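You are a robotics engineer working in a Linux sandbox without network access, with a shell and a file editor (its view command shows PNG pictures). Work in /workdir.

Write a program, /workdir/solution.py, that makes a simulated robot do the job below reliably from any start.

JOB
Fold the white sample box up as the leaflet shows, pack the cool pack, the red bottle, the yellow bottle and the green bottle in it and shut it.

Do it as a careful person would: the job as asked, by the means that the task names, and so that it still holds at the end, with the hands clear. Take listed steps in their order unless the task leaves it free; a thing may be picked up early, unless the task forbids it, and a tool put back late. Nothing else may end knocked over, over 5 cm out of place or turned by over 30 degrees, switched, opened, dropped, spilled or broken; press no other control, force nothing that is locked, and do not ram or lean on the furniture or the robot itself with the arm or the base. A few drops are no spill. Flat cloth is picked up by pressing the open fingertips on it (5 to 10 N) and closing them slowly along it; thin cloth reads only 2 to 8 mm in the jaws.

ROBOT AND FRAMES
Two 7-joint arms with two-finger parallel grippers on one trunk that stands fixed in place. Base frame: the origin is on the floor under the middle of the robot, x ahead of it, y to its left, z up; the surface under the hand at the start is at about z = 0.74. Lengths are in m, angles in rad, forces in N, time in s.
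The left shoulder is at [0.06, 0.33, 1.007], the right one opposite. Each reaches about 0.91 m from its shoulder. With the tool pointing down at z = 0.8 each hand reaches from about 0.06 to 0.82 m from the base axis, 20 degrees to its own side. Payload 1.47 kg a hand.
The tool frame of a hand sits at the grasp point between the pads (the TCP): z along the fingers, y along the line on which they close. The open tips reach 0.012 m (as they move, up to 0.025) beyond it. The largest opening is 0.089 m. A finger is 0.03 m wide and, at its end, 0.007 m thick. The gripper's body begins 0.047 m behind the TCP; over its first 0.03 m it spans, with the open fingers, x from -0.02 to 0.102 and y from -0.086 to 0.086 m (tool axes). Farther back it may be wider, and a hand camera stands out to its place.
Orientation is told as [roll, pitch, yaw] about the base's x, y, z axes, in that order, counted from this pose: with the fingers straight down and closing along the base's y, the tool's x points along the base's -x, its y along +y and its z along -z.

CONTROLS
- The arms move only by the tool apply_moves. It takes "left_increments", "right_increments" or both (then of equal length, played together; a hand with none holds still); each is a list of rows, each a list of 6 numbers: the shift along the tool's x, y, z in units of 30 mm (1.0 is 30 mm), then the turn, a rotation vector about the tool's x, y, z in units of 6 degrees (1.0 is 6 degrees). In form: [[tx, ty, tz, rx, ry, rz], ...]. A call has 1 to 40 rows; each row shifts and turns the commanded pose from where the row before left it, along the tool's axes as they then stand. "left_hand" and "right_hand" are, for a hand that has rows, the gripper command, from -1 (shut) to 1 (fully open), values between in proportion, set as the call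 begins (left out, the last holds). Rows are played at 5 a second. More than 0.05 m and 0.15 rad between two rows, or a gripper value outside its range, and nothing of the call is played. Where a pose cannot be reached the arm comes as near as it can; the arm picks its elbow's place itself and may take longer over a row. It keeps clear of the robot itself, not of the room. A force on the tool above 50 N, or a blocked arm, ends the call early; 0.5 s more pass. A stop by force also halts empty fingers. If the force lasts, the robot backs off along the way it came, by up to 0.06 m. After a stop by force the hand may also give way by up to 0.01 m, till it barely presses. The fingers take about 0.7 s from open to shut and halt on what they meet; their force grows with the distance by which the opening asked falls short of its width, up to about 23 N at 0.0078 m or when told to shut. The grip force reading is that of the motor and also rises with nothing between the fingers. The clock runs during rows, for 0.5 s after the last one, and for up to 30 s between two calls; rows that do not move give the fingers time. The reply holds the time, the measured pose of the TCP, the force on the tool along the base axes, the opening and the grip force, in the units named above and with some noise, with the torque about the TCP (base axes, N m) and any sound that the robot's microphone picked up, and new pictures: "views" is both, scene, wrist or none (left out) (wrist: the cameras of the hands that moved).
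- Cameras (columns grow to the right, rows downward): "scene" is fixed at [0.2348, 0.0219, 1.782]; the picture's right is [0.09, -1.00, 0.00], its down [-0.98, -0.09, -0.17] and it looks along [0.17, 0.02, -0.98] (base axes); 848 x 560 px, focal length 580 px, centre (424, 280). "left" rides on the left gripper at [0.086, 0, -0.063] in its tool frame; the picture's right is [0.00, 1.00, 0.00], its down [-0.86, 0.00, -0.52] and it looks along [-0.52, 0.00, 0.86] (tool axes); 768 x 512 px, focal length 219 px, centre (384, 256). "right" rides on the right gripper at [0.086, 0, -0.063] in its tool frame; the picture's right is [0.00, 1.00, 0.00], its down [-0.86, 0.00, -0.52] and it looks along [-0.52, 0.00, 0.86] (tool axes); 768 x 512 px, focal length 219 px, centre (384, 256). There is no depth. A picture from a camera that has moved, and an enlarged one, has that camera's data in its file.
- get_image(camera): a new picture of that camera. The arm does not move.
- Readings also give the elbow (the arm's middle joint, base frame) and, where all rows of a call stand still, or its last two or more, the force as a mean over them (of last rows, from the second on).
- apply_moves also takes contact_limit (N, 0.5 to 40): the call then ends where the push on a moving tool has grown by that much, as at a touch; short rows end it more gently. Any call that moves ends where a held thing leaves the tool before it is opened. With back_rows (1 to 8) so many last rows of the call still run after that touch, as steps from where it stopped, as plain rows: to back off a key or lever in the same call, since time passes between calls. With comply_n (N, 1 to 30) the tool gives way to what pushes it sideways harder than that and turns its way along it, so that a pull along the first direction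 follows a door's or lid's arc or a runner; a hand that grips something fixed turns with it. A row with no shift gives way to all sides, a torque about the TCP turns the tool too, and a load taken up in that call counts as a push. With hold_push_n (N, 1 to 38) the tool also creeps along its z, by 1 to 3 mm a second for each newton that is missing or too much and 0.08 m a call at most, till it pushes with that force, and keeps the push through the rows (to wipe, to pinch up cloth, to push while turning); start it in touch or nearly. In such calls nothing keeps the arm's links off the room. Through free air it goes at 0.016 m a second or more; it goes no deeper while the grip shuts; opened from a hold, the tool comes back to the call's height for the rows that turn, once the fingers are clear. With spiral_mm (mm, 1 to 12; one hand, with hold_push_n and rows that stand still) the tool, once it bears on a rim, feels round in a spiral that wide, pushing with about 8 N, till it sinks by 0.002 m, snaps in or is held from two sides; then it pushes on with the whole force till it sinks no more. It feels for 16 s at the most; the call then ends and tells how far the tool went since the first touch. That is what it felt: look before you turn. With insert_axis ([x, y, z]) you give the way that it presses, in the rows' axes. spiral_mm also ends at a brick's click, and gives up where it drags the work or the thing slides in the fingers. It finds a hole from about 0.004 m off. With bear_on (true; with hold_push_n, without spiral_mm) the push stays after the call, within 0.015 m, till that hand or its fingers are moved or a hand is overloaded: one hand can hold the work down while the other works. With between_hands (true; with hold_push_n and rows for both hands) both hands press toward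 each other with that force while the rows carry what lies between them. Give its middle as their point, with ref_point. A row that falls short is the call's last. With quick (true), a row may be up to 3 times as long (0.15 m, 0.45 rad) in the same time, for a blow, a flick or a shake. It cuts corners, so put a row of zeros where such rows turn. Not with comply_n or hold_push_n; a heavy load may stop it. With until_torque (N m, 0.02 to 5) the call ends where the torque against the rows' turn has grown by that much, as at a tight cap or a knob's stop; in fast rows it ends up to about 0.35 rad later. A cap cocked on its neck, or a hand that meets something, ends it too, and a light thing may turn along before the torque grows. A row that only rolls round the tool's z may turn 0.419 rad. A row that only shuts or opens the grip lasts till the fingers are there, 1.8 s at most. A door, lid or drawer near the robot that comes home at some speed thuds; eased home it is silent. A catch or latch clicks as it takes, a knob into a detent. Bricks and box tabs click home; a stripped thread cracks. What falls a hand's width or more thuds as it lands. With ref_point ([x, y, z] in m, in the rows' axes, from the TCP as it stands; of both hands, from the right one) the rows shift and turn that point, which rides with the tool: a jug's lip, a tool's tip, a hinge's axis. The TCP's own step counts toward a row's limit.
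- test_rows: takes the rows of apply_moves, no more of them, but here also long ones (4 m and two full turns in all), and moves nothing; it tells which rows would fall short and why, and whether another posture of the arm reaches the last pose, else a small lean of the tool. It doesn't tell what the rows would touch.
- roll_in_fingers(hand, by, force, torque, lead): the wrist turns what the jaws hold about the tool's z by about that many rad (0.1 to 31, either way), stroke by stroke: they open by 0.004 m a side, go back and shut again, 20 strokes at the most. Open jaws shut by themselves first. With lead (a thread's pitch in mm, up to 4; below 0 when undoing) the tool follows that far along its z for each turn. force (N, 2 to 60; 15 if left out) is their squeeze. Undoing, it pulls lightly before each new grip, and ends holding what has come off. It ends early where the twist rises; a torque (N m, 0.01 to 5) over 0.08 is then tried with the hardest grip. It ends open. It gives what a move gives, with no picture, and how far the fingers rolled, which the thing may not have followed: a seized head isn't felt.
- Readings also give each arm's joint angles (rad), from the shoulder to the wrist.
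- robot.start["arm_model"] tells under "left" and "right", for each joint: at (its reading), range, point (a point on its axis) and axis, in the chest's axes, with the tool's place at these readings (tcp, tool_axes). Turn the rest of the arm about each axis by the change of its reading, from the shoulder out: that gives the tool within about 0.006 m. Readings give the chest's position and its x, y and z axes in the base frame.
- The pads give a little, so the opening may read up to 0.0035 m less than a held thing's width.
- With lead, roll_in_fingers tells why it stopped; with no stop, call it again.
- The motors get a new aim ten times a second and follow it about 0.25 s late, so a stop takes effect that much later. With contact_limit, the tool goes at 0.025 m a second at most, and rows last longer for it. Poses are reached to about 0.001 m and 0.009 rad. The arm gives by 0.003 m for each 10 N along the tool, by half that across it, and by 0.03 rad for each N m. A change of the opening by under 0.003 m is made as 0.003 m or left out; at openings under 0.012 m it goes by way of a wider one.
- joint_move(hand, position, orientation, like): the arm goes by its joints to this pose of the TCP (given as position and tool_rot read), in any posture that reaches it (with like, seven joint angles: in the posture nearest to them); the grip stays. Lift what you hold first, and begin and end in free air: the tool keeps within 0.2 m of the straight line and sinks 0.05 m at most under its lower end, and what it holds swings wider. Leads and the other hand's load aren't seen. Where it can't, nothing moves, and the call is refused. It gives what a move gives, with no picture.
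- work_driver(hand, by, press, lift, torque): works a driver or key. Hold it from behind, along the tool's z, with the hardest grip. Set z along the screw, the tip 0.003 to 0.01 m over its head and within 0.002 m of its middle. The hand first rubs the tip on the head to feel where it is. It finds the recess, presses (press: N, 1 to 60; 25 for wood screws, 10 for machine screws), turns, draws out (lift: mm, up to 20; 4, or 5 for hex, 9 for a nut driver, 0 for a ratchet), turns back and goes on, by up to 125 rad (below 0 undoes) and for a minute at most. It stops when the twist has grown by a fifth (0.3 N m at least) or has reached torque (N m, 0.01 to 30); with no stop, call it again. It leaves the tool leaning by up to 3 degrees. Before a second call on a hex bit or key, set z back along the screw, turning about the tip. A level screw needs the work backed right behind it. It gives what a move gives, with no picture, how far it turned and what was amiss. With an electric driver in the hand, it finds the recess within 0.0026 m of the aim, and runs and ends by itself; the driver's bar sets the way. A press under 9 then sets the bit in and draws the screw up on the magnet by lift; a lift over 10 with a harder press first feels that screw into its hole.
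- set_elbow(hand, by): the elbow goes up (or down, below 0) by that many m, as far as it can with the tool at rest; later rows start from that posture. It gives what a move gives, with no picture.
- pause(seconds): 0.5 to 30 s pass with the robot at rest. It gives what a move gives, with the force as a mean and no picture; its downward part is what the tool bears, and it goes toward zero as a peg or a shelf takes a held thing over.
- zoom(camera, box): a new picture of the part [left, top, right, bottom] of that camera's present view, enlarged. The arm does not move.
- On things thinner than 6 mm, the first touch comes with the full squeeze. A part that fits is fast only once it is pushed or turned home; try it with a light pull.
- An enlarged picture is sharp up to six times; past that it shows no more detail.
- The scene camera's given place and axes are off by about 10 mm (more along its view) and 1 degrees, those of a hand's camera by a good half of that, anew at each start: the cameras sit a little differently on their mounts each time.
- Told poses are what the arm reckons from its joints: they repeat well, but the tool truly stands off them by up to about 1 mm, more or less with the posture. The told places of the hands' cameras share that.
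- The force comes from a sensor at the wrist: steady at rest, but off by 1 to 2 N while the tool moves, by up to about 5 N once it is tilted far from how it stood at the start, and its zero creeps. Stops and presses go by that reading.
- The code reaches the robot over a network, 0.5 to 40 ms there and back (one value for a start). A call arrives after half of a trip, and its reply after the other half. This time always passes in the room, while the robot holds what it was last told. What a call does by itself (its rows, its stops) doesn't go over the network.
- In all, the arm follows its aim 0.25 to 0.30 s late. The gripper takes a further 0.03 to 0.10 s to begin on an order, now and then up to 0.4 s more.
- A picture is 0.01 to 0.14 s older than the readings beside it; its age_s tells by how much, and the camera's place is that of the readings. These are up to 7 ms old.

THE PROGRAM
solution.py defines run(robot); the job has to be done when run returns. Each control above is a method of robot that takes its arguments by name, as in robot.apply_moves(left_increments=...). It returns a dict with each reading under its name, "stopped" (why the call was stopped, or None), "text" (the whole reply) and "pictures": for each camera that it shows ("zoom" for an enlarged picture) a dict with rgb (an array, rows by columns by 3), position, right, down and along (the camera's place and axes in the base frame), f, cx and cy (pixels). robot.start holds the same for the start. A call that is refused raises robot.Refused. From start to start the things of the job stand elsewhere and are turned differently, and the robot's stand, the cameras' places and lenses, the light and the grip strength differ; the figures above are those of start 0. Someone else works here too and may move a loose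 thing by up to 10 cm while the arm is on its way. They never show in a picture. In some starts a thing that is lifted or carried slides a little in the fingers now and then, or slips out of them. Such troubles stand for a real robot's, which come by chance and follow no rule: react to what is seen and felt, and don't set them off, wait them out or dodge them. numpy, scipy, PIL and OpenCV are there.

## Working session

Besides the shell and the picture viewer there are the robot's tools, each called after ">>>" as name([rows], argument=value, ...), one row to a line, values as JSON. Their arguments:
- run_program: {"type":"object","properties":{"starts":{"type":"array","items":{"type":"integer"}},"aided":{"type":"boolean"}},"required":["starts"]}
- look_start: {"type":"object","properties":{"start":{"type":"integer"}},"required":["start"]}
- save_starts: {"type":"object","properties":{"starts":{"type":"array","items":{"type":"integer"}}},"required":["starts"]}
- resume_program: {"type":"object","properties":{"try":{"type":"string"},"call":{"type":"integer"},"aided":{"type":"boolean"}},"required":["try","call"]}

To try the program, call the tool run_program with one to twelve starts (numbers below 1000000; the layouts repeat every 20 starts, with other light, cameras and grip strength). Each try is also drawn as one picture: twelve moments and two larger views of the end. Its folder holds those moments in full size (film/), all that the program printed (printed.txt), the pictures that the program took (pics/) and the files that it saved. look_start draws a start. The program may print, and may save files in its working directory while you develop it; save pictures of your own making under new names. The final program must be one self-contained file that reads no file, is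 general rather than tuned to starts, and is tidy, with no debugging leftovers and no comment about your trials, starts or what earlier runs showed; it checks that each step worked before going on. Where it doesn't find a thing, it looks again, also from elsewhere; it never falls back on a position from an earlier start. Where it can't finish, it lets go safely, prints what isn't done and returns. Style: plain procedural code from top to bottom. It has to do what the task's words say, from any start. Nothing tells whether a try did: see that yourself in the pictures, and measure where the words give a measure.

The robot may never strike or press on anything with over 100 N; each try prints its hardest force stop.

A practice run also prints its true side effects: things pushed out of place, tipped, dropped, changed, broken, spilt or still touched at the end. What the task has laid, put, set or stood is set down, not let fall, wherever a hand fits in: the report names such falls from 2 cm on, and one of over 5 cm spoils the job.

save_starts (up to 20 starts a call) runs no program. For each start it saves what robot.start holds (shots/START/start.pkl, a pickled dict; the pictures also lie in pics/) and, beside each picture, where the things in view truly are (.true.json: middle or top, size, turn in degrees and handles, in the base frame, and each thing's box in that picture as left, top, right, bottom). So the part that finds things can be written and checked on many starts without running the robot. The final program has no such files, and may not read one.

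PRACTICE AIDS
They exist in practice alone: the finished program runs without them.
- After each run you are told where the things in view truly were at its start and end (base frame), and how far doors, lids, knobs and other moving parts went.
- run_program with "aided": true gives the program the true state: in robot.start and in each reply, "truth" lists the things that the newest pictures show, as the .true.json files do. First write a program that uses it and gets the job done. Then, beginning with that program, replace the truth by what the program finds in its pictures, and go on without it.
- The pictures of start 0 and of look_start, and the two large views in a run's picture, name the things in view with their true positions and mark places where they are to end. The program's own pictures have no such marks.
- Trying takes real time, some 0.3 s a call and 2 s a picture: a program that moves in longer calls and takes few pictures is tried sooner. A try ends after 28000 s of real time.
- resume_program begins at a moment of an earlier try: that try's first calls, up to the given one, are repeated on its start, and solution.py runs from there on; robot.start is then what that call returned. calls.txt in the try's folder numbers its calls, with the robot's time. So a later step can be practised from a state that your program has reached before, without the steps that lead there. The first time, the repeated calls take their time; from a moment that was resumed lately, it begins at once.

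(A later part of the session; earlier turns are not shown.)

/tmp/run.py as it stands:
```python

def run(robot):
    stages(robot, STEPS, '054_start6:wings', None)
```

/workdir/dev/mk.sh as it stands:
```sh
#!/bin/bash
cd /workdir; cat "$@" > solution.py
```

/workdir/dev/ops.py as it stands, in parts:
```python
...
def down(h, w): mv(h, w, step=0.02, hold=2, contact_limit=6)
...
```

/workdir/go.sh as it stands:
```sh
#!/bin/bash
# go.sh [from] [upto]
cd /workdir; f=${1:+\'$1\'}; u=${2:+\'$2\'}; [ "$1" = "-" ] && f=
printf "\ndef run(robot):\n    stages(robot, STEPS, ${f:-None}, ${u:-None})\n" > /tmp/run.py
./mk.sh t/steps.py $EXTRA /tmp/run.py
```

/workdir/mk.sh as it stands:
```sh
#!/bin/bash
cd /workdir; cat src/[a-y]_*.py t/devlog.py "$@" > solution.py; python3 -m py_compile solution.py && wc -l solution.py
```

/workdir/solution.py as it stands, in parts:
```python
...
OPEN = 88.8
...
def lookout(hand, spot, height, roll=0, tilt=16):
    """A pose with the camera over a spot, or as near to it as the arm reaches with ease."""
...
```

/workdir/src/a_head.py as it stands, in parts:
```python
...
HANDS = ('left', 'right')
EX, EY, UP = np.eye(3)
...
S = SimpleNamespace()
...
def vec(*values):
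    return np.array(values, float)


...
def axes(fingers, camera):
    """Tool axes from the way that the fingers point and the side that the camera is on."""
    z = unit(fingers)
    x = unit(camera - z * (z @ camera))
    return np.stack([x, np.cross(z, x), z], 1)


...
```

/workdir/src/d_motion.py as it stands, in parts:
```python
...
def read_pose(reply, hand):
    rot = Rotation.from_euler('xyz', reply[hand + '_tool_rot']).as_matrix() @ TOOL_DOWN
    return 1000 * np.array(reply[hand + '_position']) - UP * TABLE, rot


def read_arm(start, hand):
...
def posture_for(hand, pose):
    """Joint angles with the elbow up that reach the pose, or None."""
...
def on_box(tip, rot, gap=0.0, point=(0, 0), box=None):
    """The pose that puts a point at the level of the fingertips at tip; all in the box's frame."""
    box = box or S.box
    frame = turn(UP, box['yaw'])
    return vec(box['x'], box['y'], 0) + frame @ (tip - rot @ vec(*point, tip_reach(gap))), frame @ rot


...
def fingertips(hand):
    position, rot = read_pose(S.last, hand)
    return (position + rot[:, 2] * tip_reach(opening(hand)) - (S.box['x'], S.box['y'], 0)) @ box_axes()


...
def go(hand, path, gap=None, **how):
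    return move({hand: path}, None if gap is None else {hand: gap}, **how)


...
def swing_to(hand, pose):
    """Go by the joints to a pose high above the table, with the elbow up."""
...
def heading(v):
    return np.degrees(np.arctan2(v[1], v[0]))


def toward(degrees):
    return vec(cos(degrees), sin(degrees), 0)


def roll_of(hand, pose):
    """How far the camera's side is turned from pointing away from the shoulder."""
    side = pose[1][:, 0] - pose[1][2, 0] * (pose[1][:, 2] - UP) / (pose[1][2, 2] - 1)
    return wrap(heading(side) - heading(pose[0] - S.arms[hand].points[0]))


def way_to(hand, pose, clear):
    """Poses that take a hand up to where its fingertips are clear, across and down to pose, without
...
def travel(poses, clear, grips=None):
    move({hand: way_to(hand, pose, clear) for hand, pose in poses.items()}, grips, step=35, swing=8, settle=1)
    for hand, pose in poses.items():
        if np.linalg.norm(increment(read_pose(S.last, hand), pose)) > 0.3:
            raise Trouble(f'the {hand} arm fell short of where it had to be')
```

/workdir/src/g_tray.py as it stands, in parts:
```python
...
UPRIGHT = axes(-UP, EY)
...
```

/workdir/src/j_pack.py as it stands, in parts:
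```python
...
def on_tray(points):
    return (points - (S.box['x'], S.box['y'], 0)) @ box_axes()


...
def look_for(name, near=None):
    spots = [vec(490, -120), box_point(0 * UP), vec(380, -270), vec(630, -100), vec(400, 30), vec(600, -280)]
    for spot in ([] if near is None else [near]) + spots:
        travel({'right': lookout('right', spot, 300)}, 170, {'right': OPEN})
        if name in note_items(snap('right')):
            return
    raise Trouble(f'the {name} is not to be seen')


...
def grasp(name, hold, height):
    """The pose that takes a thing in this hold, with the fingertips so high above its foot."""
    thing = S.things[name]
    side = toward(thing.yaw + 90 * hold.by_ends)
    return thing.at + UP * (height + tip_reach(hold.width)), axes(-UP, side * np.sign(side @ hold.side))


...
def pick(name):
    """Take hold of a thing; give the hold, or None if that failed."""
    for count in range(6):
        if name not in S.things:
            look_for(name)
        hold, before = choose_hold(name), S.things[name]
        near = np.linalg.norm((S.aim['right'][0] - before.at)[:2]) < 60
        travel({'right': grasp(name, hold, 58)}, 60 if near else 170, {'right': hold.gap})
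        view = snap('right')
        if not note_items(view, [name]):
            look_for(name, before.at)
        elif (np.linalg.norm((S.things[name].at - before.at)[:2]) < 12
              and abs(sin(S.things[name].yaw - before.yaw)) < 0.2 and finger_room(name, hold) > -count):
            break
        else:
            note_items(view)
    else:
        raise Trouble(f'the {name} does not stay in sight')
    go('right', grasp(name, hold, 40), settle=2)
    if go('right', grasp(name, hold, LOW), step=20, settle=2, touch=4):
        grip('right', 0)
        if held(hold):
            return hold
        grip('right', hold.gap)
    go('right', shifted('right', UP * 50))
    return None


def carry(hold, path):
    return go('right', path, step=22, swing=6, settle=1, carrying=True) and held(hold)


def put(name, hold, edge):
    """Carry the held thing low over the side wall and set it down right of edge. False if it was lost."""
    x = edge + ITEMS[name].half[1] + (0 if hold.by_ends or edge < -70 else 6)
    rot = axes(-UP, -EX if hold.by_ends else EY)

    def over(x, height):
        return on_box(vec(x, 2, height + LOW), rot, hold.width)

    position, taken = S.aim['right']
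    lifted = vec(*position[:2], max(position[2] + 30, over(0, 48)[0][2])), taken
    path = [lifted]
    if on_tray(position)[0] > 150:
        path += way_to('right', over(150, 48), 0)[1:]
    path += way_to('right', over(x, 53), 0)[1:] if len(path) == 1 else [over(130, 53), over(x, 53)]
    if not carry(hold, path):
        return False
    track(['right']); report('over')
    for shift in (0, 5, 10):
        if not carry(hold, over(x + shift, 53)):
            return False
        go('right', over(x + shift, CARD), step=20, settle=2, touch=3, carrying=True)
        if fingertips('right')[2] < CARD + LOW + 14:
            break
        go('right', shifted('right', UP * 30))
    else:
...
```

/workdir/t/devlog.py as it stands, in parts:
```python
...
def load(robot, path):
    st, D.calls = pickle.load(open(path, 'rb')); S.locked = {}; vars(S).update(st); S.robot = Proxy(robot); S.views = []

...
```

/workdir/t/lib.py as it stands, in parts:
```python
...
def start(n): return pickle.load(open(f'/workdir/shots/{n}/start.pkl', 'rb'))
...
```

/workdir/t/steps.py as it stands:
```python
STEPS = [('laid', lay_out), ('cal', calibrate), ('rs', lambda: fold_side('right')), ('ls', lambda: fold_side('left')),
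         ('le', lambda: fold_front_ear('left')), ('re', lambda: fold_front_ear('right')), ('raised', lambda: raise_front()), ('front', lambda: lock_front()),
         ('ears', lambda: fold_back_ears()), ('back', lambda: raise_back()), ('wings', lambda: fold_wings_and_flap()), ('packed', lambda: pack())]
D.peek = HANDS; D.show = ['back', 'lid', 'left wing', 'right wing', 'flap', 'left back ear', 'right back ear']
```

>>> resume_program(try="054_start6", call=263, aided=true)

```text
start 6: the program ran to its end; ended at 506 s after 21 calls; force stops 0; side effects: sample cool pack is still touched; picture: runs/056_start6/film.png
truly, at the start (base frame, m): white sample box middle [0.473, 0.152, 0.741], turned -4.0 degrees; cool pack middle [0.52, -0.296, 0.758], turned -68.0 degrees; white sample box inside top [0.473, 0.154, 0.743], turned -4.0 degrees; red bottle middle [0.421, -0.214, 0.763], turned -68.0 degrees; yellow bottle middle [0.477, -0.191, 0.763], turned -68.0 degrees; green bottle middle [0.532, -0.168, 0.763], turned -68.0 degrees; white sample board middle [0.497, -0.24, 0.744], turned -68.0 degrees; white sample box front wall middle [0.466, 0.061, 0.741], turned to -0.0 degrees (shut 90.0, open 0.0); white sample box left side middle [0.355, 0.16, 0.741], turned to 0.0 degrees (shut 90.0, open 0.0); white sample box wall top middle [0.465, 0.037, 0.741], turned to -0.0 degrees (shut 90.0, open 0.0); white sample box back wall middle [0.479, 0.243, 0.741], turned to -0.0 degrees (shut 90.0, open 0.0); white sample box left front ear middle [0.349, 0.067, 0.741], turned to -0.0 degrees (shut 90.0, open 0.0); white sample box inner wall middle [0.463, 0.012, 0.741], turned to 0.0 degrees (shut 90.0, open 0.0); white sample box left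 back ear middle [0.361, 0.25, 0.741], turned to 0.0 degrees (shut 90.0, open 0.0); white sample box right side middle [0.591, 0.144, 0.741], turned to 0.0 degrees (shut 90.0, open 0.0); white sample box right front ear middle [0.584, 0.051, 0.741], turned to -0.0 degrees (shut 90.0, open 0.0)
truly, at the end (base frame, m): white sample box middle [0.426, 0.22, 0.741], turned -91.0 degrees; cool pack middle [0.428, 0.117, 0.825], turned -91.0 degrees; white sample box inside top [0.427, 0.22, 0.743], turned -91.0 degrees; red bottle middle [0.421, -0.214, 0.763], turned -68.0 degrees; yellow bottle middle [0.476, -0.189, 0.763], turned -67.0 degrees; green bottle middle [0.528, -0.159, 0.763], turned -67.0 degrees; white sample box right side middle [0.423, 0.124, 0.763], turned to 88.9 degrees (shut 90.0, open 0.0); white sample box right back ear middle [0.489, 0.146, 0.763], turned to 90.3 degrees (shut 90.0, open 0.0); white sample box wall top middle [0.36, 0.222, 0.785], turned to 84.8 degrees (shut 90.0, open 0.0); white sample box right lid wing middle [0.568, 0.115, 0.822], turned to 51.0 degrees (shut 90.0, open 0.0); white sample box inner wall middle [0.363, 0.222, 0.764], turned to 94.2 degrees (shut 90.0, open 0.0); white sample box front wall middle [0.356, 0.222, 0.763], turned to 89.3 degrees (shut 90.0, open 0.0); white sample box back wall middle [0.511, 0.218, 0.755], turned to 40.0 degrees (shut 90.0, open 0.0); white sample box lid middle [0.577, 0.217, 0.81], turned to 0.1 degrees (shut 90.0, open 0.0); white sample box left side middle [0.428, 0.317, 0.763], turned to 88.8 degrees (shut 90.0, open 0.0); white sample box left back ear middle [0.493, 0.291, 0.763], turned to 90.2 degrees (shut 90.0, open 0.0)
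truly, parts that move: white sample box front wall turns from 90 (shut) to 0 (open) degrees: -0 at the start, -0 to 89.3 on the way, 89.3 at the end; white sample box left side turns from 90 (shut) to 0 (open) degrees: 0 at the start, 0 to 88.8 on the way, 88.8 at the end; white sample box wall top turns from 90 (shut) to 0 (open) degrees: -0 at the start, -0 to 84.8 on the way, 84.8 at the end; white sample box back wall turns from 90 (shut) to 0 (open) degrees: -0 at the start, -0 to 40 on the way, 40 at the end; white sample box left front ear turns from 90 (shut) to 0 (open) degrees: -0 at the start, -0 to 89.5 on the way, 89.5 at the end; white sample box inner wall turns from 90 (shut) to 0 (open) degrees: 0 at the start, 0 to 94.2 on the way, 94.2 at the end; white sample box left back ear turns from 90 (shut) to 0 (open) degrees: 0 at the start, 0 to 90.2 on the way, 90.2 at the end; white sample box right side turns from 90 (shut) to 0 (open) degrees: 0 at the start, 0 to 88.9 on the way, 88.9 at the end
[273] t494 over box 426 221 -91.2 seen 0.66 err [-0.7 -0.2] 0.1 front 90/89 top 82/85 inner 97/94 back 41/40 ls 89/89 lfe 90/90 lbe 90/? lw 50/? rs 89/89 rfe 90/? rbe 92/90 rw 51/51
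   [275] STOP stopped in row 1 (right hand): the force on the tool changed by as much as was asked; the 
   [278] STOP stopped in row 3 (right hand): the force on the tool changed by as much as was asked; the 
   [281] STOP stopped in row 3 (right hand): the force on the tool changed by as much as was asked; the 
1574, in stages
    f(); report(n); save(n)
    ~^^
  File "solution.py", line 1614, in <lambda>
    ('ears', lambda: fold_back_ears()), ('back', lambda: raise_back()), ('wings', lambda: fold_wings_and_flap()), ('packed', lambda: pack())]
                                                                                                                                     ~~~~^^
  File "solution.py", line 1506, in pack
    pack_item(name, edge)
    ~~~~~~~~~^^^^^^^^^^^^
  File "solution.py", line 1490, in pack_item
    laid = put(name, hold, edge)
  File "solution.py", line 1472, in put
    raise Trouble(f'there is no room for the {name}')
<run_path>.Trouble: there is no room for the cool pack

[284] t506 failed box 426 221 -91.2 seen 0.66 err [-0.7 -0.2] 0.1 front 90/89 top 82/85 inner 97/94 back 41/40 ls 89/89 lfe 90/? lbe 90/90 lw 50/? rs 89/89 rfe 90/? rbe 92/90 rw 51/51
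```

```bash
cd /workdir; cut -c1-170 runs/056_start6/trace.txt | sed -n 1,20p
```

```text
264 travel:564<pack:1504 | L9 tip[-230.2   -0.8  127.9] F[-0.2  0.   0.1] g30.4
265 travel:564<look_for:1365<pick:1419 | R11 tip[369.1  17.9 205.5] F[0.1 0.7 0.2] g88.8
266 look_for:1366<pick:1419<pack_item:1488 right true [0.6 0.9] 0.2 front 89 top 85 inner 94 back 40 ls 89 lfe 90 lbe 90 lw 49
267 travel:564<pick:1422<pack_item:1488 | R11 tip[517.1 107.3  71.7] F[-0.6  0.7  0.4] g66.8
268 pick:1423<pack_item:1488<pack:1506 right true [0.6 0.9] 0.2 front 89 top 85 inner 94 back 40 ls 89 lfe 90 lbe 90 lw 49
269 pick:1433<pack_item:1488<pack:1506 | R3 tip[515.5 105.6  53.1] F[ 0.1  0.8 -0.4] g66.8
270 pick:1434<pack_item:1488<pack:1506 | R4 tip[515.8 105.6  18. ] F[ 0.   0.7 -0. ] g66.8
271 pick:1435<pack_item:1488<pack:1506 | R4 tip[515.7 105.6  14.4] F[-0.   0.7  0.2] g48.0
272 carry:1444<put:1461<pack_item:1490 | R32 tip[103.7   3.3  59. ] F[-0.6  0.9 -1. ] g48.0
273 track:680<put:1463<pack_item:1490 right true [0.6 0.7] 0.1 front 89 top 85 inner 94 back 40 ls 89 lfe 90 rs 89 rbe 90 rw 51
274 carry:1444<put:1465<pack_item:1490 | R2 tip[103.7   2.3  58.8] F[ 0.1  0.7 -1.1] g48.0
275 put:1467<pack_item:1490<pack:1506 | R5 tip[103.2   2.7  51.7] F[-0.1  0.9 -0.3] g48.0 STOP
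276 put:1470<pack_item:1490<pack:1506 | R1 tip[104.    2.4  82.3] F[-0.2  0.7 -0.7] g48.0
277 carry:1444<put:1465<pack_item:1490 | R8 tip[104.1   2.5  82.1] F[-0.1  0.4 -1. ] g48.0
278 put:1467<pack_item:1490<pack:1506 | R5 tip[103.7   2.7  51.5] F[-0.2  0.6  0.1] g48.0 STOP
279 put:1470<pack_item:1490<pack:1506 | R1 tip[105.    3.   81.1] F[-0.2  1.  -0.5] g48.0
280 carry:1444<put:1465<pack_item:1490 | R8 tip[104.6   2.8  81.2] F[-0.3  0.6 -0.9] g48.0
281 put:1467<pack_item:1490<pack:1506 | R5 tip[104.    3.2  50.8] F[0.1 0.9 0. ] g48.0 STOP
282 put:1470<pack_item:1490<pack:1506 | R1 tip[104.9   2.7  80.8] F[-0.   0.6 -0.1] g48.0
283  left true [0.7 0.2] -0.1 front 89 top 85 inner 94 back 40 ls 89 lbe 90 rs 89 rbe 90 rw 51
```

View /workdir/runs/056_start6/film.png

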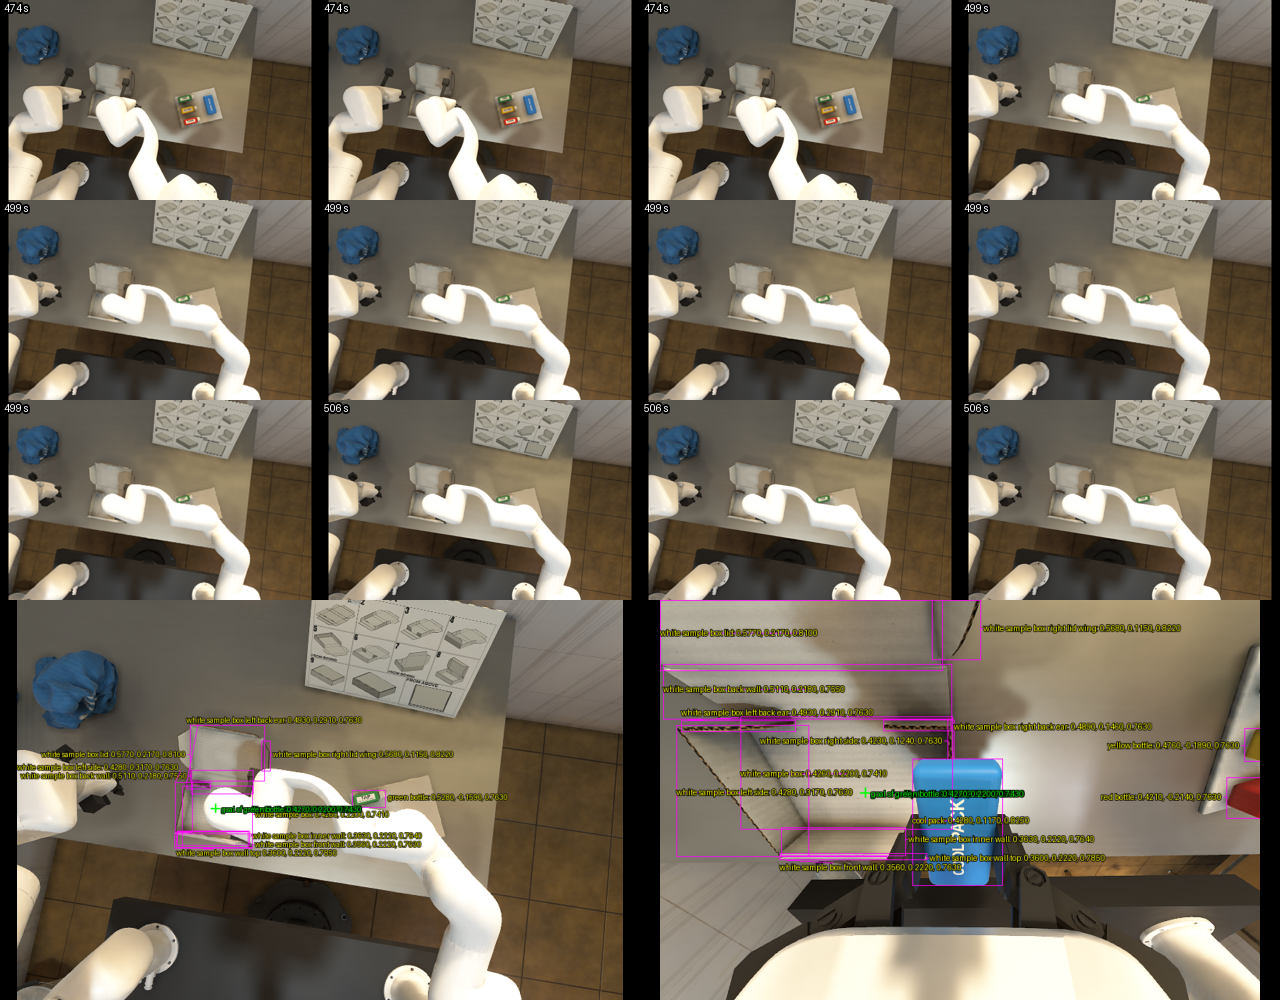

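```bash
cd /workdir; cat > /tmp/a.py <<'E'
exec(open('/workdir/t/lib.py').read())
import sys
st=start(6); S.arms={h:read_arm(st,h) for h in HANDS}; print(S.arms['right'].limits)
for run in ('050_start6','054_start6','056_start6'):
  last=None
  for f in sorted(glob.glob('runs/%s/v*.pkl'%run)):
    r=pickle.load(open(f,'rb'))['reply']
    if 'right_joint angles' not in r: continue
    j=np.array(r['right_joint angles'])
    if last is None or abs(j-last).max()>0.45:
        p=read_pose(r,'right'); e=posture_for('right',p)
        print(run[:3],f[-7:-4],j,'elbow',np.array(r['right_elbow']),'easy',e,'roll %.0f'%roll_of('right',p)); last=j
E
python3 /tmp/a.py
```

```text
[[-3.05 -2.02 -3.05 -0.05 -3.05 -1.66 -3.05]
 [ 3.05  2.06  3.05  3.16  3.05  3.11  3.05]]
050 035 [ 1.04  0.53 -0.3   1.49  0.14  0.94  0.14] elbow [ 0.17 -0.17  1.23] easy [ 0.81  0.51 -0.01  1.5  -0.05  0.93  0.25] roll -12
050 066 [ 0.97  0.7  -0.07  1.77  0.47  0.32 -0.05] elbow [ 0.19 -0.14  1.2 ] easy [0.82 0.7  0.09 1.79 0.22 0.29 0.12] roll -20
050 081 [ 1.02  0.53 -0.29  1.5   0.13  0.94  0.13] elbow [ 0.17 -0.17  1.23] easy [ 0.81  0.51 -0.01  1.51 -0.04  0.93  0.23] roll -11
050 088 [ 0.97  0.73 -0.08  1.72  0.45  0.36 -0.03] elbow [ 0.2  -0.14  1.19] easy [0.83 0.73 0.08 1.74 0.21 0.32 0.14] roll -20
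050 097 [ 1.05  0.52 -0.33  1.51  0.15  0.94  0.12] elbow [ 0.17 -0.17  1.24] easy [ 0.8   0.5  -0.01  1.51 -0.05  0.93  0.23] roll -11
050 100 [ 1.06  0.35 -0.31  2.    0.15  0.8   0.08] elbow [ 0.15 -0.21  1.26] easy [ 0.77  0.34 -0.    2.01  0.    0.79  0.19] roll -11
050 114 [ 1.05  0.52 -0.33  1.52  0.14  0.94  0.12] elbow [ 0.17 -0.17  1.24] easy [ 0.81  0.5  -0.01  1.52 -0.05  0.93  0.24] roll -11
050 130 [ 1.26  0.53 -0.33  1.74  0.21  0.91  1.83] elbow [ 0.13 -0.15  1.23] easy [ 1.02  0.5  -0.05  1.74  0.03  0.89  1.95] roll -113
050 135 [ 0.98  0.84 -0.19  1.27  0.36  1.19  1.65] elbow [ 0.21 -0.12  1.16] easy [0.86 0.83 0.01 1.28 0.21 1.17 1.72] roll -108
054 131 [ 1.24  0.52 -0.3   1.74  0.18  0.9   1.86] elbow [ 0.14 -0.16  1.24] easy [ 1.02  0.5  -0.05  1.75  0.02  0.89  1.96] roll -113
054 148 [ 0.96  0.71 -0.17  1.62  0.15  0.82  0.14] elbow [ 0.2  -0.15  1.2 ] easy [ 0.83  0.7  -0.01  1.63  0.01  0.81  0.23] roll -13
054 159 [ 1.34  0.55 -0.45  1.74  0.28  0.92  1.75] elbow [ 0.13 -0.15  1.23] easy [ 0.99  0.5  -0.05  1.75  0.02  0.89  1.92] roll -111
054 166 [ 1.    0.54 -0.33  1.63  0.2   1.    0.64] elbow [ 0.18 -0.18  1.23] easy [ 0.74  0.52 -0.02  1.64  0.    0.99  0.76] roll -44
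054 186 [ 1.48  0.59 -0.55  1.71  0.36  0.94  2.4 ] elbow [ 0.11 -0.13  1.23] easy [ 1.08  0.52 -0.06  1.72  0.04  0.9   2.61] roll -151
054 223 [ 1.5   0.63 -0.73  1.61  0.2   0.95  1.08] elbow [ 0.11 -0.13  1.22] easy [ 0.98  0.51 -0.07  1.6  -0.26  0.96  1.36] roll -65
054 226 [ 1.27  0.4  -0.49  1.88  0.23  0.66  0.02] elbow [ 0.13 -0.19  1.26] easy [ 0.83  0.35 -0.01  1.88 -0.06  0.65  0.21] roll -9
054 262 [ 1.46  0.38 -0.65  1.78  0.08  0.93  0.85] elbow [ 0.11 -0.19  1.26] easy [ 0.93  0.31 -0.04  1.78 -0.19  0.94  1.02] roll -50
056 263 [ 1.46  0.38 -0.65  1.78  0.08  0.93  0.85] elbow [ 0.11 -0.19  1.26] easy [ 0.92  0.31 -0.04  1.78 -0.19  0.94  1.03] roll -50
056 266 [ 1.27 -0.52 -0.77  2.51 -0.53  0.79  0.4 ] elbow [ 0.06 -0.45  1.28] easy [ 0.45 -0.37  0.    2.53 -0.    0.7   0.  ] roll -0
056 268 [ 2.11 -0.4  -2.02  2.23 -0.51  0.8   0.06] elbow [ 0.17 -0.42  1.27] easy [ 0.06  0.17  0.    2.26 -0.    0.71 -0.31] roll 18
056 273 [ 3.06 -1.33 -1.62  1.67 -1.34  1.5   1.6 ] elbow [ 0.35 -0.3   1.07] easy [ 0.91  0.52 -0.02  1.76  0.01  0.85  0.91] roll -52
```

```bash
cd /workdir; cat > t/x.py <<'E'

def postures():
    np.set_printoptions(precision=2)
    travel({'left': on_box(vec(-230, 0, 130), axes(-UP, vec(-1, 1, 0)))}, 130)
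    travel({'right': on_box(vec(200, 0, 200), UPRIGHT)}, 200)
    for x, y in ((300, -250), (300, -80), (420, -300), (420, -150), (560, -280), (600, -30)):
        for roll in (-85, 0, 85):
            p = vec(x, y, 190); rot = axes(-UP, toward(heading(p-S.arms['right'].points[0])+roll))
            try: swing_to('right', (p, rot))
            except Exception as e: print(x, y, roll, str(e)[:80]); continue
            j0 = np.array(S.last['right_joint angles'])
            go('right', (vec(x, y, 90), rot)); go('right', (vec(x, y, 130), rot))
            R = axes(-UP, -EX if roll else EY)
            go('right', way_to('right', on_box(vec(150, 0, 110), R), 0)[1:]+[on_box(vec(-50, 0, 110), R)], step=22, swing=6, settle=1)
            print(x, y, roll, j0[:3], np.array(S.last['right_joint angles']), np.array(S.last['right_elbow']), fingertips('right').round(0), 'short' in S.last['text'])
            go('right', on_box(vec(100, 0, 200), R))
STEPS.insert(-1, ('x', postures))
E
EXTRA=t/x.py ./go.sh 054_start6:wings x
```

```text
1635 solution.py
```

>>> resume_program(try="054_start6", call=263)

```text
start 6: the program ran to its end; ended at 728 s after 93 calls; force stops 0; side effects: none; picture: runs/057_start6/film.png
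truly, at the start (base frame, m): white sample box middle [0.473, 0.152, 0.741], turned -4.0 degrees; cool pack middle [0.52, -0.296, 0.758], turned -68.0 degrees; white sample box inside top [0.473, 0.154, 0.743], turned -4.0 degrees; red bottle middle [0.421, -0.214, 0.763], turned -68.0 degrees; yellow bottle middle [0.477, -0.191, 0.763], turned -68.0 degrees; green bottle middle [0.532, -0.168, 0.763], turned -68.0 degrees; white sample board middle [0.497, -0.24, 0.744], turned -68.0 degrees; white sample box front wall middle [0.466, 0.061, 0.741], turned to -0.0 degrees (shut 90.0, open 0.0); white sample box left side middle [0.355, 0.16, 0.741], turned to 0.0 degrees (shut 90.0, open 0.0); white sample box wall top middle [0.465, 0.037, 0.741], turned to -0.0 degrees (shut 90.0, open 0.0); white sample box back wall middle [0.479, 0.243, 0.741], turned to -0.0 degrees (shut 90.0, open 0.0); white sample box left front ear middle [0.349, 0.067, 0.741], turned to -0.0 degrees (shut 90.0, open 0.0); white sample box inner wall middle [0.463, 0.012, 0.741], turned to 0.0 degrees (shut 90.0, open 0.0); white sample box left back ear middle [0.361, 0.25, 0.741], turned to 0.0 degrees (shut 90.0, open 0.0); white sample box right side middle [0.591, 0.144, 0.741], turned to 0.0 degrees (shut 90.0, open 0.0); white sample box right front ear middle [0.584, 0.051, 0.741], turned to -0.0 degrees (shut 90.0, open 0.0)
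truly, at the end (base frame, m): white sample box middle [0.426, 0.22, 0.741], turned -91.0 degrees; cool pack middle [0.526, -0.266, 0.758], turned -68.0 degrees; white sample box inside top [0.427, 0.22, 0.743], turned -91.0 degrees; red bottle middle [0.421, -0.214, 0.763], turned -68.0 degrees; yellow bottle middle [0.477, -0.191, 0.763], turned -68.0 degrees; green bottle middle [0.532, -0.168, 0.763], turned -68.0 degrees; white sample box left side middle [0.428, 0.317, 0.763], turned to 88.8 degrees (shut 90.0, open 0.0); white sample box right side middle [0.423, 0.124, 0.763], turned to 88.8 degrees (shut 90.0, open 0.0); white sample box right lid wing middle [0.568, 0.115, 0.822], turned to 51.0 degrees (shut 90.0, open 0.0); white sample box left lid wing middle [0.574, 0.319, 0.822], turned to 49.1 degrees (shut 90.0, open 0.0); white sample box right back ear middle [0.489, 0.146, 0.763], turned to 90.3 degrees (shut 90.0, open 0.0); white sample box wall top middle [0.36, 0.222, 0.785], turned to 84.8 degrees (shut 90.0, open 0.0); white sample box left back ear middle [0.493, 0.291, 0.763], turned to 90.2 degrees (shut 90.0, open 0.0); white sample box left front ear middle [0.362, 0.292, 0.764], turned to 89.5 degrees (shut 90.0, open 0.0); white sample box inner wall middle [0.363, 0.222, 0.764], turned to 94.2 degrees (shut 90.0, open 0.0); white sample box front wall middle [0.356, 0.222, 0.763], turned to 89.3 degrees (shut 90.0, open 0.0)
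truly, parts that move: white sample box front wall turns from 90 (shut) to 0 (open) degrees: -0 at the start, -0 to 89.3 on the way, 89.3 at the end; white sample box left side turns from 90 (shut) to 0 (open) degrees: 0 at the start, 0 to 88.8 on the way, 88.8 at the end; white sample box wall top turns from 90 (shut) to 0 (open) degrees: -0 at the start, -0 to 84.8 on the way, 84.8 at the end; white sample box back wall turns from 90 (shut) to 0 (open) degrees: -0 at the start, -0 to 40 on the way, 40 at the end; white sample box left front ear turns from 90 (shut) to 0 (open) degrees: -0 at the start, -0 to 89.5 on the way, 89.5 at the end; white sample box inner wall turns from 90 (shut) to 0 (open) degrees: 0 at the start, 0 to 94.2 on the way, 94.2 at the end; white sample box left back ear turns from 90 (shut) to 0 (open) degrees: 0 at the start, 0 to 90.2 on the way, 90.2 at the end; white sample box right side turns from 90 (shut) to 0 (open) degrees: 0 at the start, 0 to 88.8 on the way, 88.8 at the end
300 -250 -85 [ 0.27 -0.77  0.05] [ 0.95  1.03  0.18  0.75 -0.16  1.38 -0.47] [ 0.21 -0.1   1.11] [-50.   0. 113.] False
300 -250 0 [ 0.31 -0.77  0.  ] [ 0.91  1.02  0.29  0.78 -0.25  1.36  1.14] [ 0.22 -0.1   1.12] [-50.  -0. 111.] False
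300 -250 85 [ 0.39 -0.77 -0.07] [ 0.94  1.02  0.21  0.76 -0.19  1.37 -0.46] [ 0.21 -0.1   1.12] [-50.  -1. 112.] False
300 -80 -85 [ 0.72 -0.38  0.08] [ 0.97  1.03  0.14  0.75 -0.12  1.38 -0.48] [ 0.21 -0.1   1.11] [-50.   0. 112.] False
300 -80 0 [ 0.76 -0.38  0.05] [ 1.    1.02  0.06  0.75 -0.05  1.37  1.07] [ 0.21 -0.1   1.11] [-50.  -0. 111.] False
300 -80 85 [ 0.85 -0.38 -0.04] [ 1.01  1.02  0.04  0.76 -0.04  1.36 -0.51] [ 0.21 -0.09  1.12] [-50.   0. 112.] False
420 -300 -85 [ 0.06 -0.33  0.02] [ 0.89  1.04  0.34  0.77 -0.3   1.38 -0.42] [ 0.22 -0.1   1.11] [-50.  -1. 110.] False
420 -300 0 [ 0.08 -0.32  0.  ] [ 0.9   1.03  0.31  0.76 -0.27  1.37  1.14] [ 0.22 -0.1   1.11] [-50.  -0. 111.] False
420 -300 85 [ 0.12 -0.32 -0.03] [ 0.9   1.03  0.3   0.77 -0.26  1.37 -0.44] [ 0.22 -0.1   1.11] [-49.  -0. 110.] False
420 -150 -85 [ 0.4  -0.18  0.06] [ 0.91  1.04  0.29  0.74 -0.25  1.39 -0.44] [ 0.22 -0.1   1.11] [-50.  -1. 113.] False
420 -150 0 [ 0.44 -0.18  0.02] [ 0.95  1.02  0.17  0.76 -0.15  1.37  1.09] [ 0.21 -0.1   1.12] [-50.   0. 112.] False
420 -150 85 [ 0.43 -0.18  0.03] [ 0.96  1.03  0.15  0.75 -0.13  1.37 -0.48] [ 0.21 -0.1   1.11] [-50.  -0. 112.] False
560 -280 -85 [ 0.17  0.14 -0.07] [ 0.86  1.05  0.42  0.75 -0.37  1.4  -0.4 ] [ 0.23 -0.11  1.11] [-49.  -0. 112.] False
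560 -280 0 [0.01 0.14 0.09] [ 0.93  1.03  0.23  0.75 -0.2   1.38  1.11] [ 0.22 -0.1   1.11] [-50.  -1. 111.] False
560 -280 85 [0.04 0.14 0.07] [ 0.92  1.03  0.26  0.75 -0.23  1.38 -0.44] [ 0.22 -0.1   1.11] [-50.   0. 111.] False
600 -30 -85 [ 0.55  0.54 -0.05] [ 0.87  1.04  0.38  0.77 -0.33  1.38 -0.41] [ 0.22 -0.1   1.11] [-50.  -0. 112.] False
600 -30 0 [0.5  0.54 0.02] [ 1.    1.02  0.06  0.76 -0.05  1.36  1.06] [ 0.21 -0.1   1.12] [-51.  -0. 111.] False
600 -30 85 [0.48 0.54 0.04] [ 0.98  1.01  0.09  0.78 -0.08  1.36 -0.5 ] [ 0.21 -0.1   1.12] [-49.  -0. 111.] False
[356] t728 x box 425 221 -91.4 seen 0.85 front 90/? top 82/? inner 97/? back 41/? ls 89/? lfe 90/? lbe 90/? lw 50/? rs 89/? rfe 90/? rbe 91/? rw 52/?
```

```bash
cd /workdir; python3 - <<'E'
def sub(f,a,b):
    s=open(f).read(); assert s.count(a)==1,(f,a,s.count(a)); open(f,'w').write(s.replace(a,b))
s=open('src/d_motion.py').read().rstrip()+'''


def fly(hand, pose, gap):
    """Go high over everything to a pose, and set the elbow up before coming down."""
    path = way_to(hand, pose, 170)
    go(hand, path[:-1], gap, step=35, swing=8)
    swing_to(hand, path[-2])
    go(hand, pose, settle=1)
'''
open('src/d_motion.py','w').write(s)
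sub('src/j_pack.py',"travel({'right': lookout('right', spot, 300)}, 170, {'right': OPEN})","fly('right', lookout('right', spot, 300), OPEN)")
sub('src/j_pack.py','''        near = np.linalg.norm((S.aim['right'][0] - before.at)[:2]) < 60
        travel({'right': grasp(name, hold, 58)}, 60 if near else 170, {'right': hold.gap})
''','''        fly('right', grasp(name, hold, 58), hold.gap)
''')
sub('src/j_pack.py','''    lifted = vec(*position[:2], max(position[2] + 30, over(0, 48)[0][2])), taken
    path = [lifted]
    if on_tray(position)[0] > 150:
        path += way_to('right', over(150, 48), 0)[1:]
    path += way_to('right', over(x, 53), 0)[1:] if len(path) == 1 else [over(130, 53), over(x, 53)]
    if not carry(hold, path):
        return False
''','''    stops = [over(170, 48), over(140, 53)] if on_tray(position)[0] > 170 else []
    stops.append(over(x, 53))
    if not (carry(hold, (vec(*position[:2], max(position[2] + 20, stops[0][0][2])), taken))
            and carry(hold, way_to('right', stops[0], 0)[1:3] + stops)):
        return False
''')
E
for r in 038 039 040 041 042; do echo "### $r"; sed -n '/^def run/,$p' runs/${r}_start6/solution.py | tail -n 12 | cut -c1-230; grep -v "^ *$" runs/${r}_start6/printed.txt | tail -n 12 | cut -c1-170; done
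```

```text
### 038
    init(robot, 6); look(); G.Rb = rz(-92); G.c = V(0.419, 0.2214, 0.74); w = 'right'
    mv(w, [BP([120, -90, 110], frame(-UP, V(-1, 0.3, 0))), TP(-95, 100)], rg=-1); down(w, TP(-92, 63)); F0 = (F('left')*0, F(w)); see2('front', F0)
    mv(w, [TP(-78, 62), TP(-70, 56), TP(-62, 51), TP(-55, 49)], step=0.004, hold=2); see2('tuck', F0); print(tipnow(w))
    for e in (17, 13):
        mv('left', KP(e), step=0.003, hold=2); see2('e%d' % e, F0)
    mv(w, [TP(-70, 50), TP(-80, 80)], step=0.01); see2('off', F0)
    mv('left', [KP(e) for e in (8, 4, 0)], step=0.004, hold=2); see2('e0', F0)
    mv(w, TP(-40, 70)); down(w, TP(-40, 50)); mv(w, BP(V(0, -55, 46)-comp(w) @ UP*12, frame(-UP, -EY)), step=0.003, hold=3); see2('press', F0); print(tipnow(w)); print('CALL', G.calls)
    mv('left', [KP(0, 3, 3), KP(0, 10, 60)]); see2('left off', F0)
    mv(w, TP(-40, 100)); see2('free', F0)
    robot.pause(seconds=10); see2('later', F0)
    robot.pause(seconds=20); see2('later', F0)
short right 0.0413 [1.093, 0.611, 0.042, 1.55, -0.028, 0.983, -1.969]
short right 0.0447 [1.091, 0.623, 0.044, 1.562, -0.03, 0.96, -1.969]
short right 0.0449 [1.089, 0.628, 0.045, 1.592, -0.033, 0.923, -1.967]
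press [-0.  2.  8.] [-0.1 -0.1 -0.2] [85.4, 79.4, 86.7, 86.8, 87.5] [-1. -2.  1.] -91.0 0 32
[  4.2265 -96.7613  56.7815]
CALL 32
STOP stopped in row 3 (left hand): the held thing left the tool; the commanded pose is now the measured one
left off [-0.1  0.7 -0.1] [-0.1  0.  -0.4] [85.4, 79.4, 86.7, 86.8, 87.5] [-0. -4.  1.] -92.0 0 36
short right 0.0465 [1.077, 0.63, 0.047, 1.559, -0.035, 0.955, -1.977]
free [-0.2  3.1  1.8] [-0.1 -3.3 -1.3] [85.4, 79.4, 86.7, 86.8, 87.5] [-0. -4.  1.] -92.0 0 40
later [-0.2  3.1  1.8] [-0.1 -3.3 -1.3] [85.4, 79.4, 86.7, 86.8, 87.5] [-0. -4.  1.] -92.0 0 43
later [-0.2  3.1  1.8] [-0.1 -3.3 -1.3] [85.4, 79.4, 86.7, 86.8, 87.5] [-0. -4.  1.] -92.0 0 46
### 039
def run(robot):
    init(robot, 6); look(); G.Rb = rz(-92); G.c = V(0.417, 0.2214, 0.74); w = 'right'; F0 = (0, F(w))
    mv('left', [shift('left', V(0, 8, 10)), shift('left', V(0, 25, 50)), shift('left', V(-180, 25, 80))]); see2('left off', F0)
    mv(w, [TP(-80, 90), TP(-28, 90)]); down(w, TP(-28, 70)); F0 = (0, F(w))
    for z in (60, 54, 49):
        mv(w, TP(-28, z), step=0.004, hold=2); see2('z%d' % z, F0)
    mv(w, BP(V(0, -43, 46)-comp(w) @ UP*12, frame(-UP, -EY)), step=0.003, hold=3); see2('press', F0); print(tipnow(w)); print('CALL', G.calls)
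    mv(w, TP(-28, 48), step=0.004); mv(w, TP(-28, 100)); see2('free', F0)
    robot.pause(seconds=20); see2('later', F0)
    mv(w, [TP(-80, 90), TP(-28, 90)]); down(w, TP(-28, 70)); F0 = (0, F(w))
                                       ~~~~^^^^^^^^^^^^^^^^
  File "solution.py", line 184, in down
    def down(h, w): mv(h, w, step=0.02, hold=2, contact_limit=6)
                    ~~^^^^^^^^^^^^^^^^^^^^^^^^^^^^^^^^^^^^^^^^^^
  File "solution.py", line 161, in mv
    def mv(h, w, **kw): return go(**{h: w}, **kw)
                               ~~^^^^^^^^^^^^^^^^
  File "solution.py", line 59, in go
    if 'left the tool' not in r['stopped']: raise RuntimeError('stopped')
                                            ^^^^^^^^^^^^^^^^^^^^^^^^^^^^^
RuntimeError: stopped
### 040
def run(robot):
    init(robot, 6); look(); G.Rb = rz(-92); G.c = V(0.417, 0.2214, 0.74); w = 'right'; F0 = (0, F(w))
    mv('left', [shift('left', V(0, 8, 10)), shift('left', V(0, 25, 50)), shift('left', V(-180, 25, 80))]); see2('left off', F0)
    mv(w, [TP(-80, 90), TP(-28, 90)]); F0 = (0, F(w))
    for z in (72, 64, 56, 49):
        mv(w, TP(-28, z), step=0.004, hold=2); see2('z%d' % z, F0)
    mv(w, BP(V(0, -43, 46)-comp(w) @ UP*12, frame(-UP, -EY)), step=0.003, hold=3); see2('press', F0); print(tipnow(w)); print('CALL', G.calls)
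    mv(w, TP(-28, 48), step=0.004); mv(w, TP(-28, 100)); see2('free', F0)
    robot.pause(seconds=20); see2('later', F0)
  File "solution.py", line 382, in run
    mv(w, BP(V(0, -43, 46)-comp(w) @ UP*12, frame(-UP, -EY)), step=0.003, hold=3); see2('press', F0); print(tipnow(w)); print('CALL', G.calls)
    ~~^^^^^^^^^^^^^^^^^^^^^^^^^^^^^^^^^^^^^^^^^^^^^^^^^^^^^^^^^^^^^^^^^^^^^^^^^^^
  File "solution.py", line 161, in mv
    def mv(h, w, **kw): return go(**{h: w}, **kw)
                               ~~^^^^^^^^^^^^^^^^
  File "solution.py", line 59, in go
    if 'left the tool' not in r['stopped']: raise RuntimeError('stopped')
                                            ^^^^^^^^^^^^^^^^^^^^^^^^^^^^^
RuntimeError: stopped
### 041
    mv(w, [BP([120, -90, 110], frame(-UP, V(-1, 0.3, 0))), TQ(V(0, -95, 100))], rg=-1); down(w, TQ(V(0, -92, 72))); F0 = (F('left')*0, F(w)); see2('front', F0)
    mv(w, [TQ(V(0, -78, 72))] + [TQ(flappt(22, th, 22)+k) for th in (80, 92, 105)], step=0.004, hold=2); see2('tuck', F0); print(tipnow(w))
    for ee in ((20, 18), (16, 14), (13, 11.5)):
        go(left=[KP(e, 0.5, -2.5) for e in ee], right=[TQ(flappt(e, 105, 21)+k) for e in ee], step=0.004, hold=2); see2('e%d' % ee[-1], F0)
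    mv(w, [TQ(V(0, -70, 52)), TQ(V(0, -80, 85))], step=0.01); see2('off', F0); print('CALL', G.calls)
    mv('left', [shift('left', V(0, 4, 12)), shift('left', V(0, 25, 50)), shift('left', V(-180, 25, 80))]); see2('left off', F0)
    mv(w, [TP(-28, 90)]); F0 = (0, F(w))
    try: mv(w, TP(-28, 35), contact_limit=14, hold=2)
    except RuntimeError: pass
    see2('press', F0); print(tipnow(w))
    mv(w, TP(-28, 100), step=0.01); see2('free', F0)
    robot.pause(seconds=20); see2('later', F0)
e18 [-0.5  3.4 14.3] [-1.  -4.5 -0.1] [84.1, 72.6, 86.5, 86.5, 88.6] [0. 1. 1.] -91.0 0 14
e14 [-0.   3.9  7.4] [ 0.2 -3.3 -1.6] [86.3, 78.2, 86.7, 86.7, 96.8] [0. 1. 1.] -91.0 0 18
e11 [0.5 4.  5.8] [ 1.  -3.6  1.1] [87.1, 80.0, 86.8, 86.8, 96.9] [0. 1. 1.] -91.0 0 22
off [0.5 3.7 5.2] [ 0.4  0.  -0.1] [87.3, 80.1, 86.8, 86.8, 92.8] [0. 1. 1.] -91.0 0 26
CALL 26
STOP stopped in row 3 (left hand): the held thing left the tool; the commanded pose is now the measured one
left off [0.3 0.2 0.1] [0.2 0.1 0. ] [87.3, 80.1, 86.8, 86.8, 92.8] [-1. -1.  1.] -91.0 0 30
STOP stopped in row 2 (right hand): the force on the tool changed by as much as was asked (hand on the other arm); the commanded pose now lies on the row's line, as far a
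press [-0.3  0.6 -0.6] [ 0.1 -1.1  1.1] [87.3, 80.1, 86.8, 86.8, 92.8] [-1. -1.  1.] -91.0 0 35
[ -4.4412 -41.2146  80.7015]
free [-0.   0.3  0.3] [-0.1 -0.5  0. ] [87.3, 80.1, 86.8, 86.8, 92.8] [-1. -1.  1.] -91.0 0 39
later [-0.   0.3  0.3] [-0.1 -0.5  0. ] [87.3, 80.1, 86.8, 86.8, 92.8] [-1. -1.  1.] -91.0 0 42
### 042
def run(robot):
    init(robot, 6); look(); G.Rb = rz(-92); G.c = V(0.416, 0.2214, 0.74); w = 'right'; F0 = (0, F(w))
    mv('left', [shift('left', V(0, 25, 50)), shift('left', V(-200, 25, 80))]); see2('left off', F0)
    mv(w, [TP(-28, 90)]); F0 = (0, F(w))
    for z in (62, 54, 35):
        try: mv(w, TP(-28, z), contact_limit=14, hold=2)
        except RuntimeError: pass
        see2('press', F0); print(tipnow(w))
    mv(w, TP(-28, 100), step=0.01); see2('free', F0)
    robot.pause(seconds=20); see2('later', F0)
    mv(w, BP([150, -60, 130], ry(25) @ frame(-UP, -EX))); see2('later', F0)
     {'lid flap': 92.8, 'lid': 80.1, 'wall top': 85.5, 'back wall': 87.3, 'front wall': 89.3, 'inner wall': 93.5, 'left back ear': 89.3, 'right lid wing': 86.8, 'left lid
left off [0.1 0.5 0.4] [ 0.  -0.1 -0.2] [87.3, 80.1, 86.8, 86.8, 92.8] [-1. -0.  1.] -91.0 0 5
press [0.2 0.8 0.1] [ 0.  -1.2  2.4] [86.3, 86.0, 87.0, 87.0, 90.4] [-1. -0.  1.] -91.0 0 10
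[ -0.5359 -43.4162  63.1815]
press [0.1 0.8 0.1] [ 0.2 -1.1  2.3] [86.7, 89.5, 87.1, 87.1, 88.9] [-1. -0.  1.] -91.0 0 14
[ -0.1842 -43.5055  54.5815]
press [0.1 0.8 0.2] [ 3.  -2.8  9. ] [87.2, 95.7, 87.5, 87.5, 83.7] [-1. -0.  1.] -91.0 0 18
[ -0.4811 -43.4156  40.5816]
free [0.2 0.7 0.2] [ 0.4  0.  -0.1] [87.2, 95.7, 87.5, 87.5, 83.7] [-1. -0.  1.] -91.0 0 22
later [0.2 0.7 0.2] [ 0.4  0.  -0.1] [87.2, 95.7, 87.5, 87.5, 83.7] [-1. -0.  1.] -91.0 0 25
later [-0.   0.8  0.2] [0.1 0.1 0.4] [87.2, 95.7, 87.5, 87.5, 83.7] [-1. -0.  1.] -91.0 0 29
```

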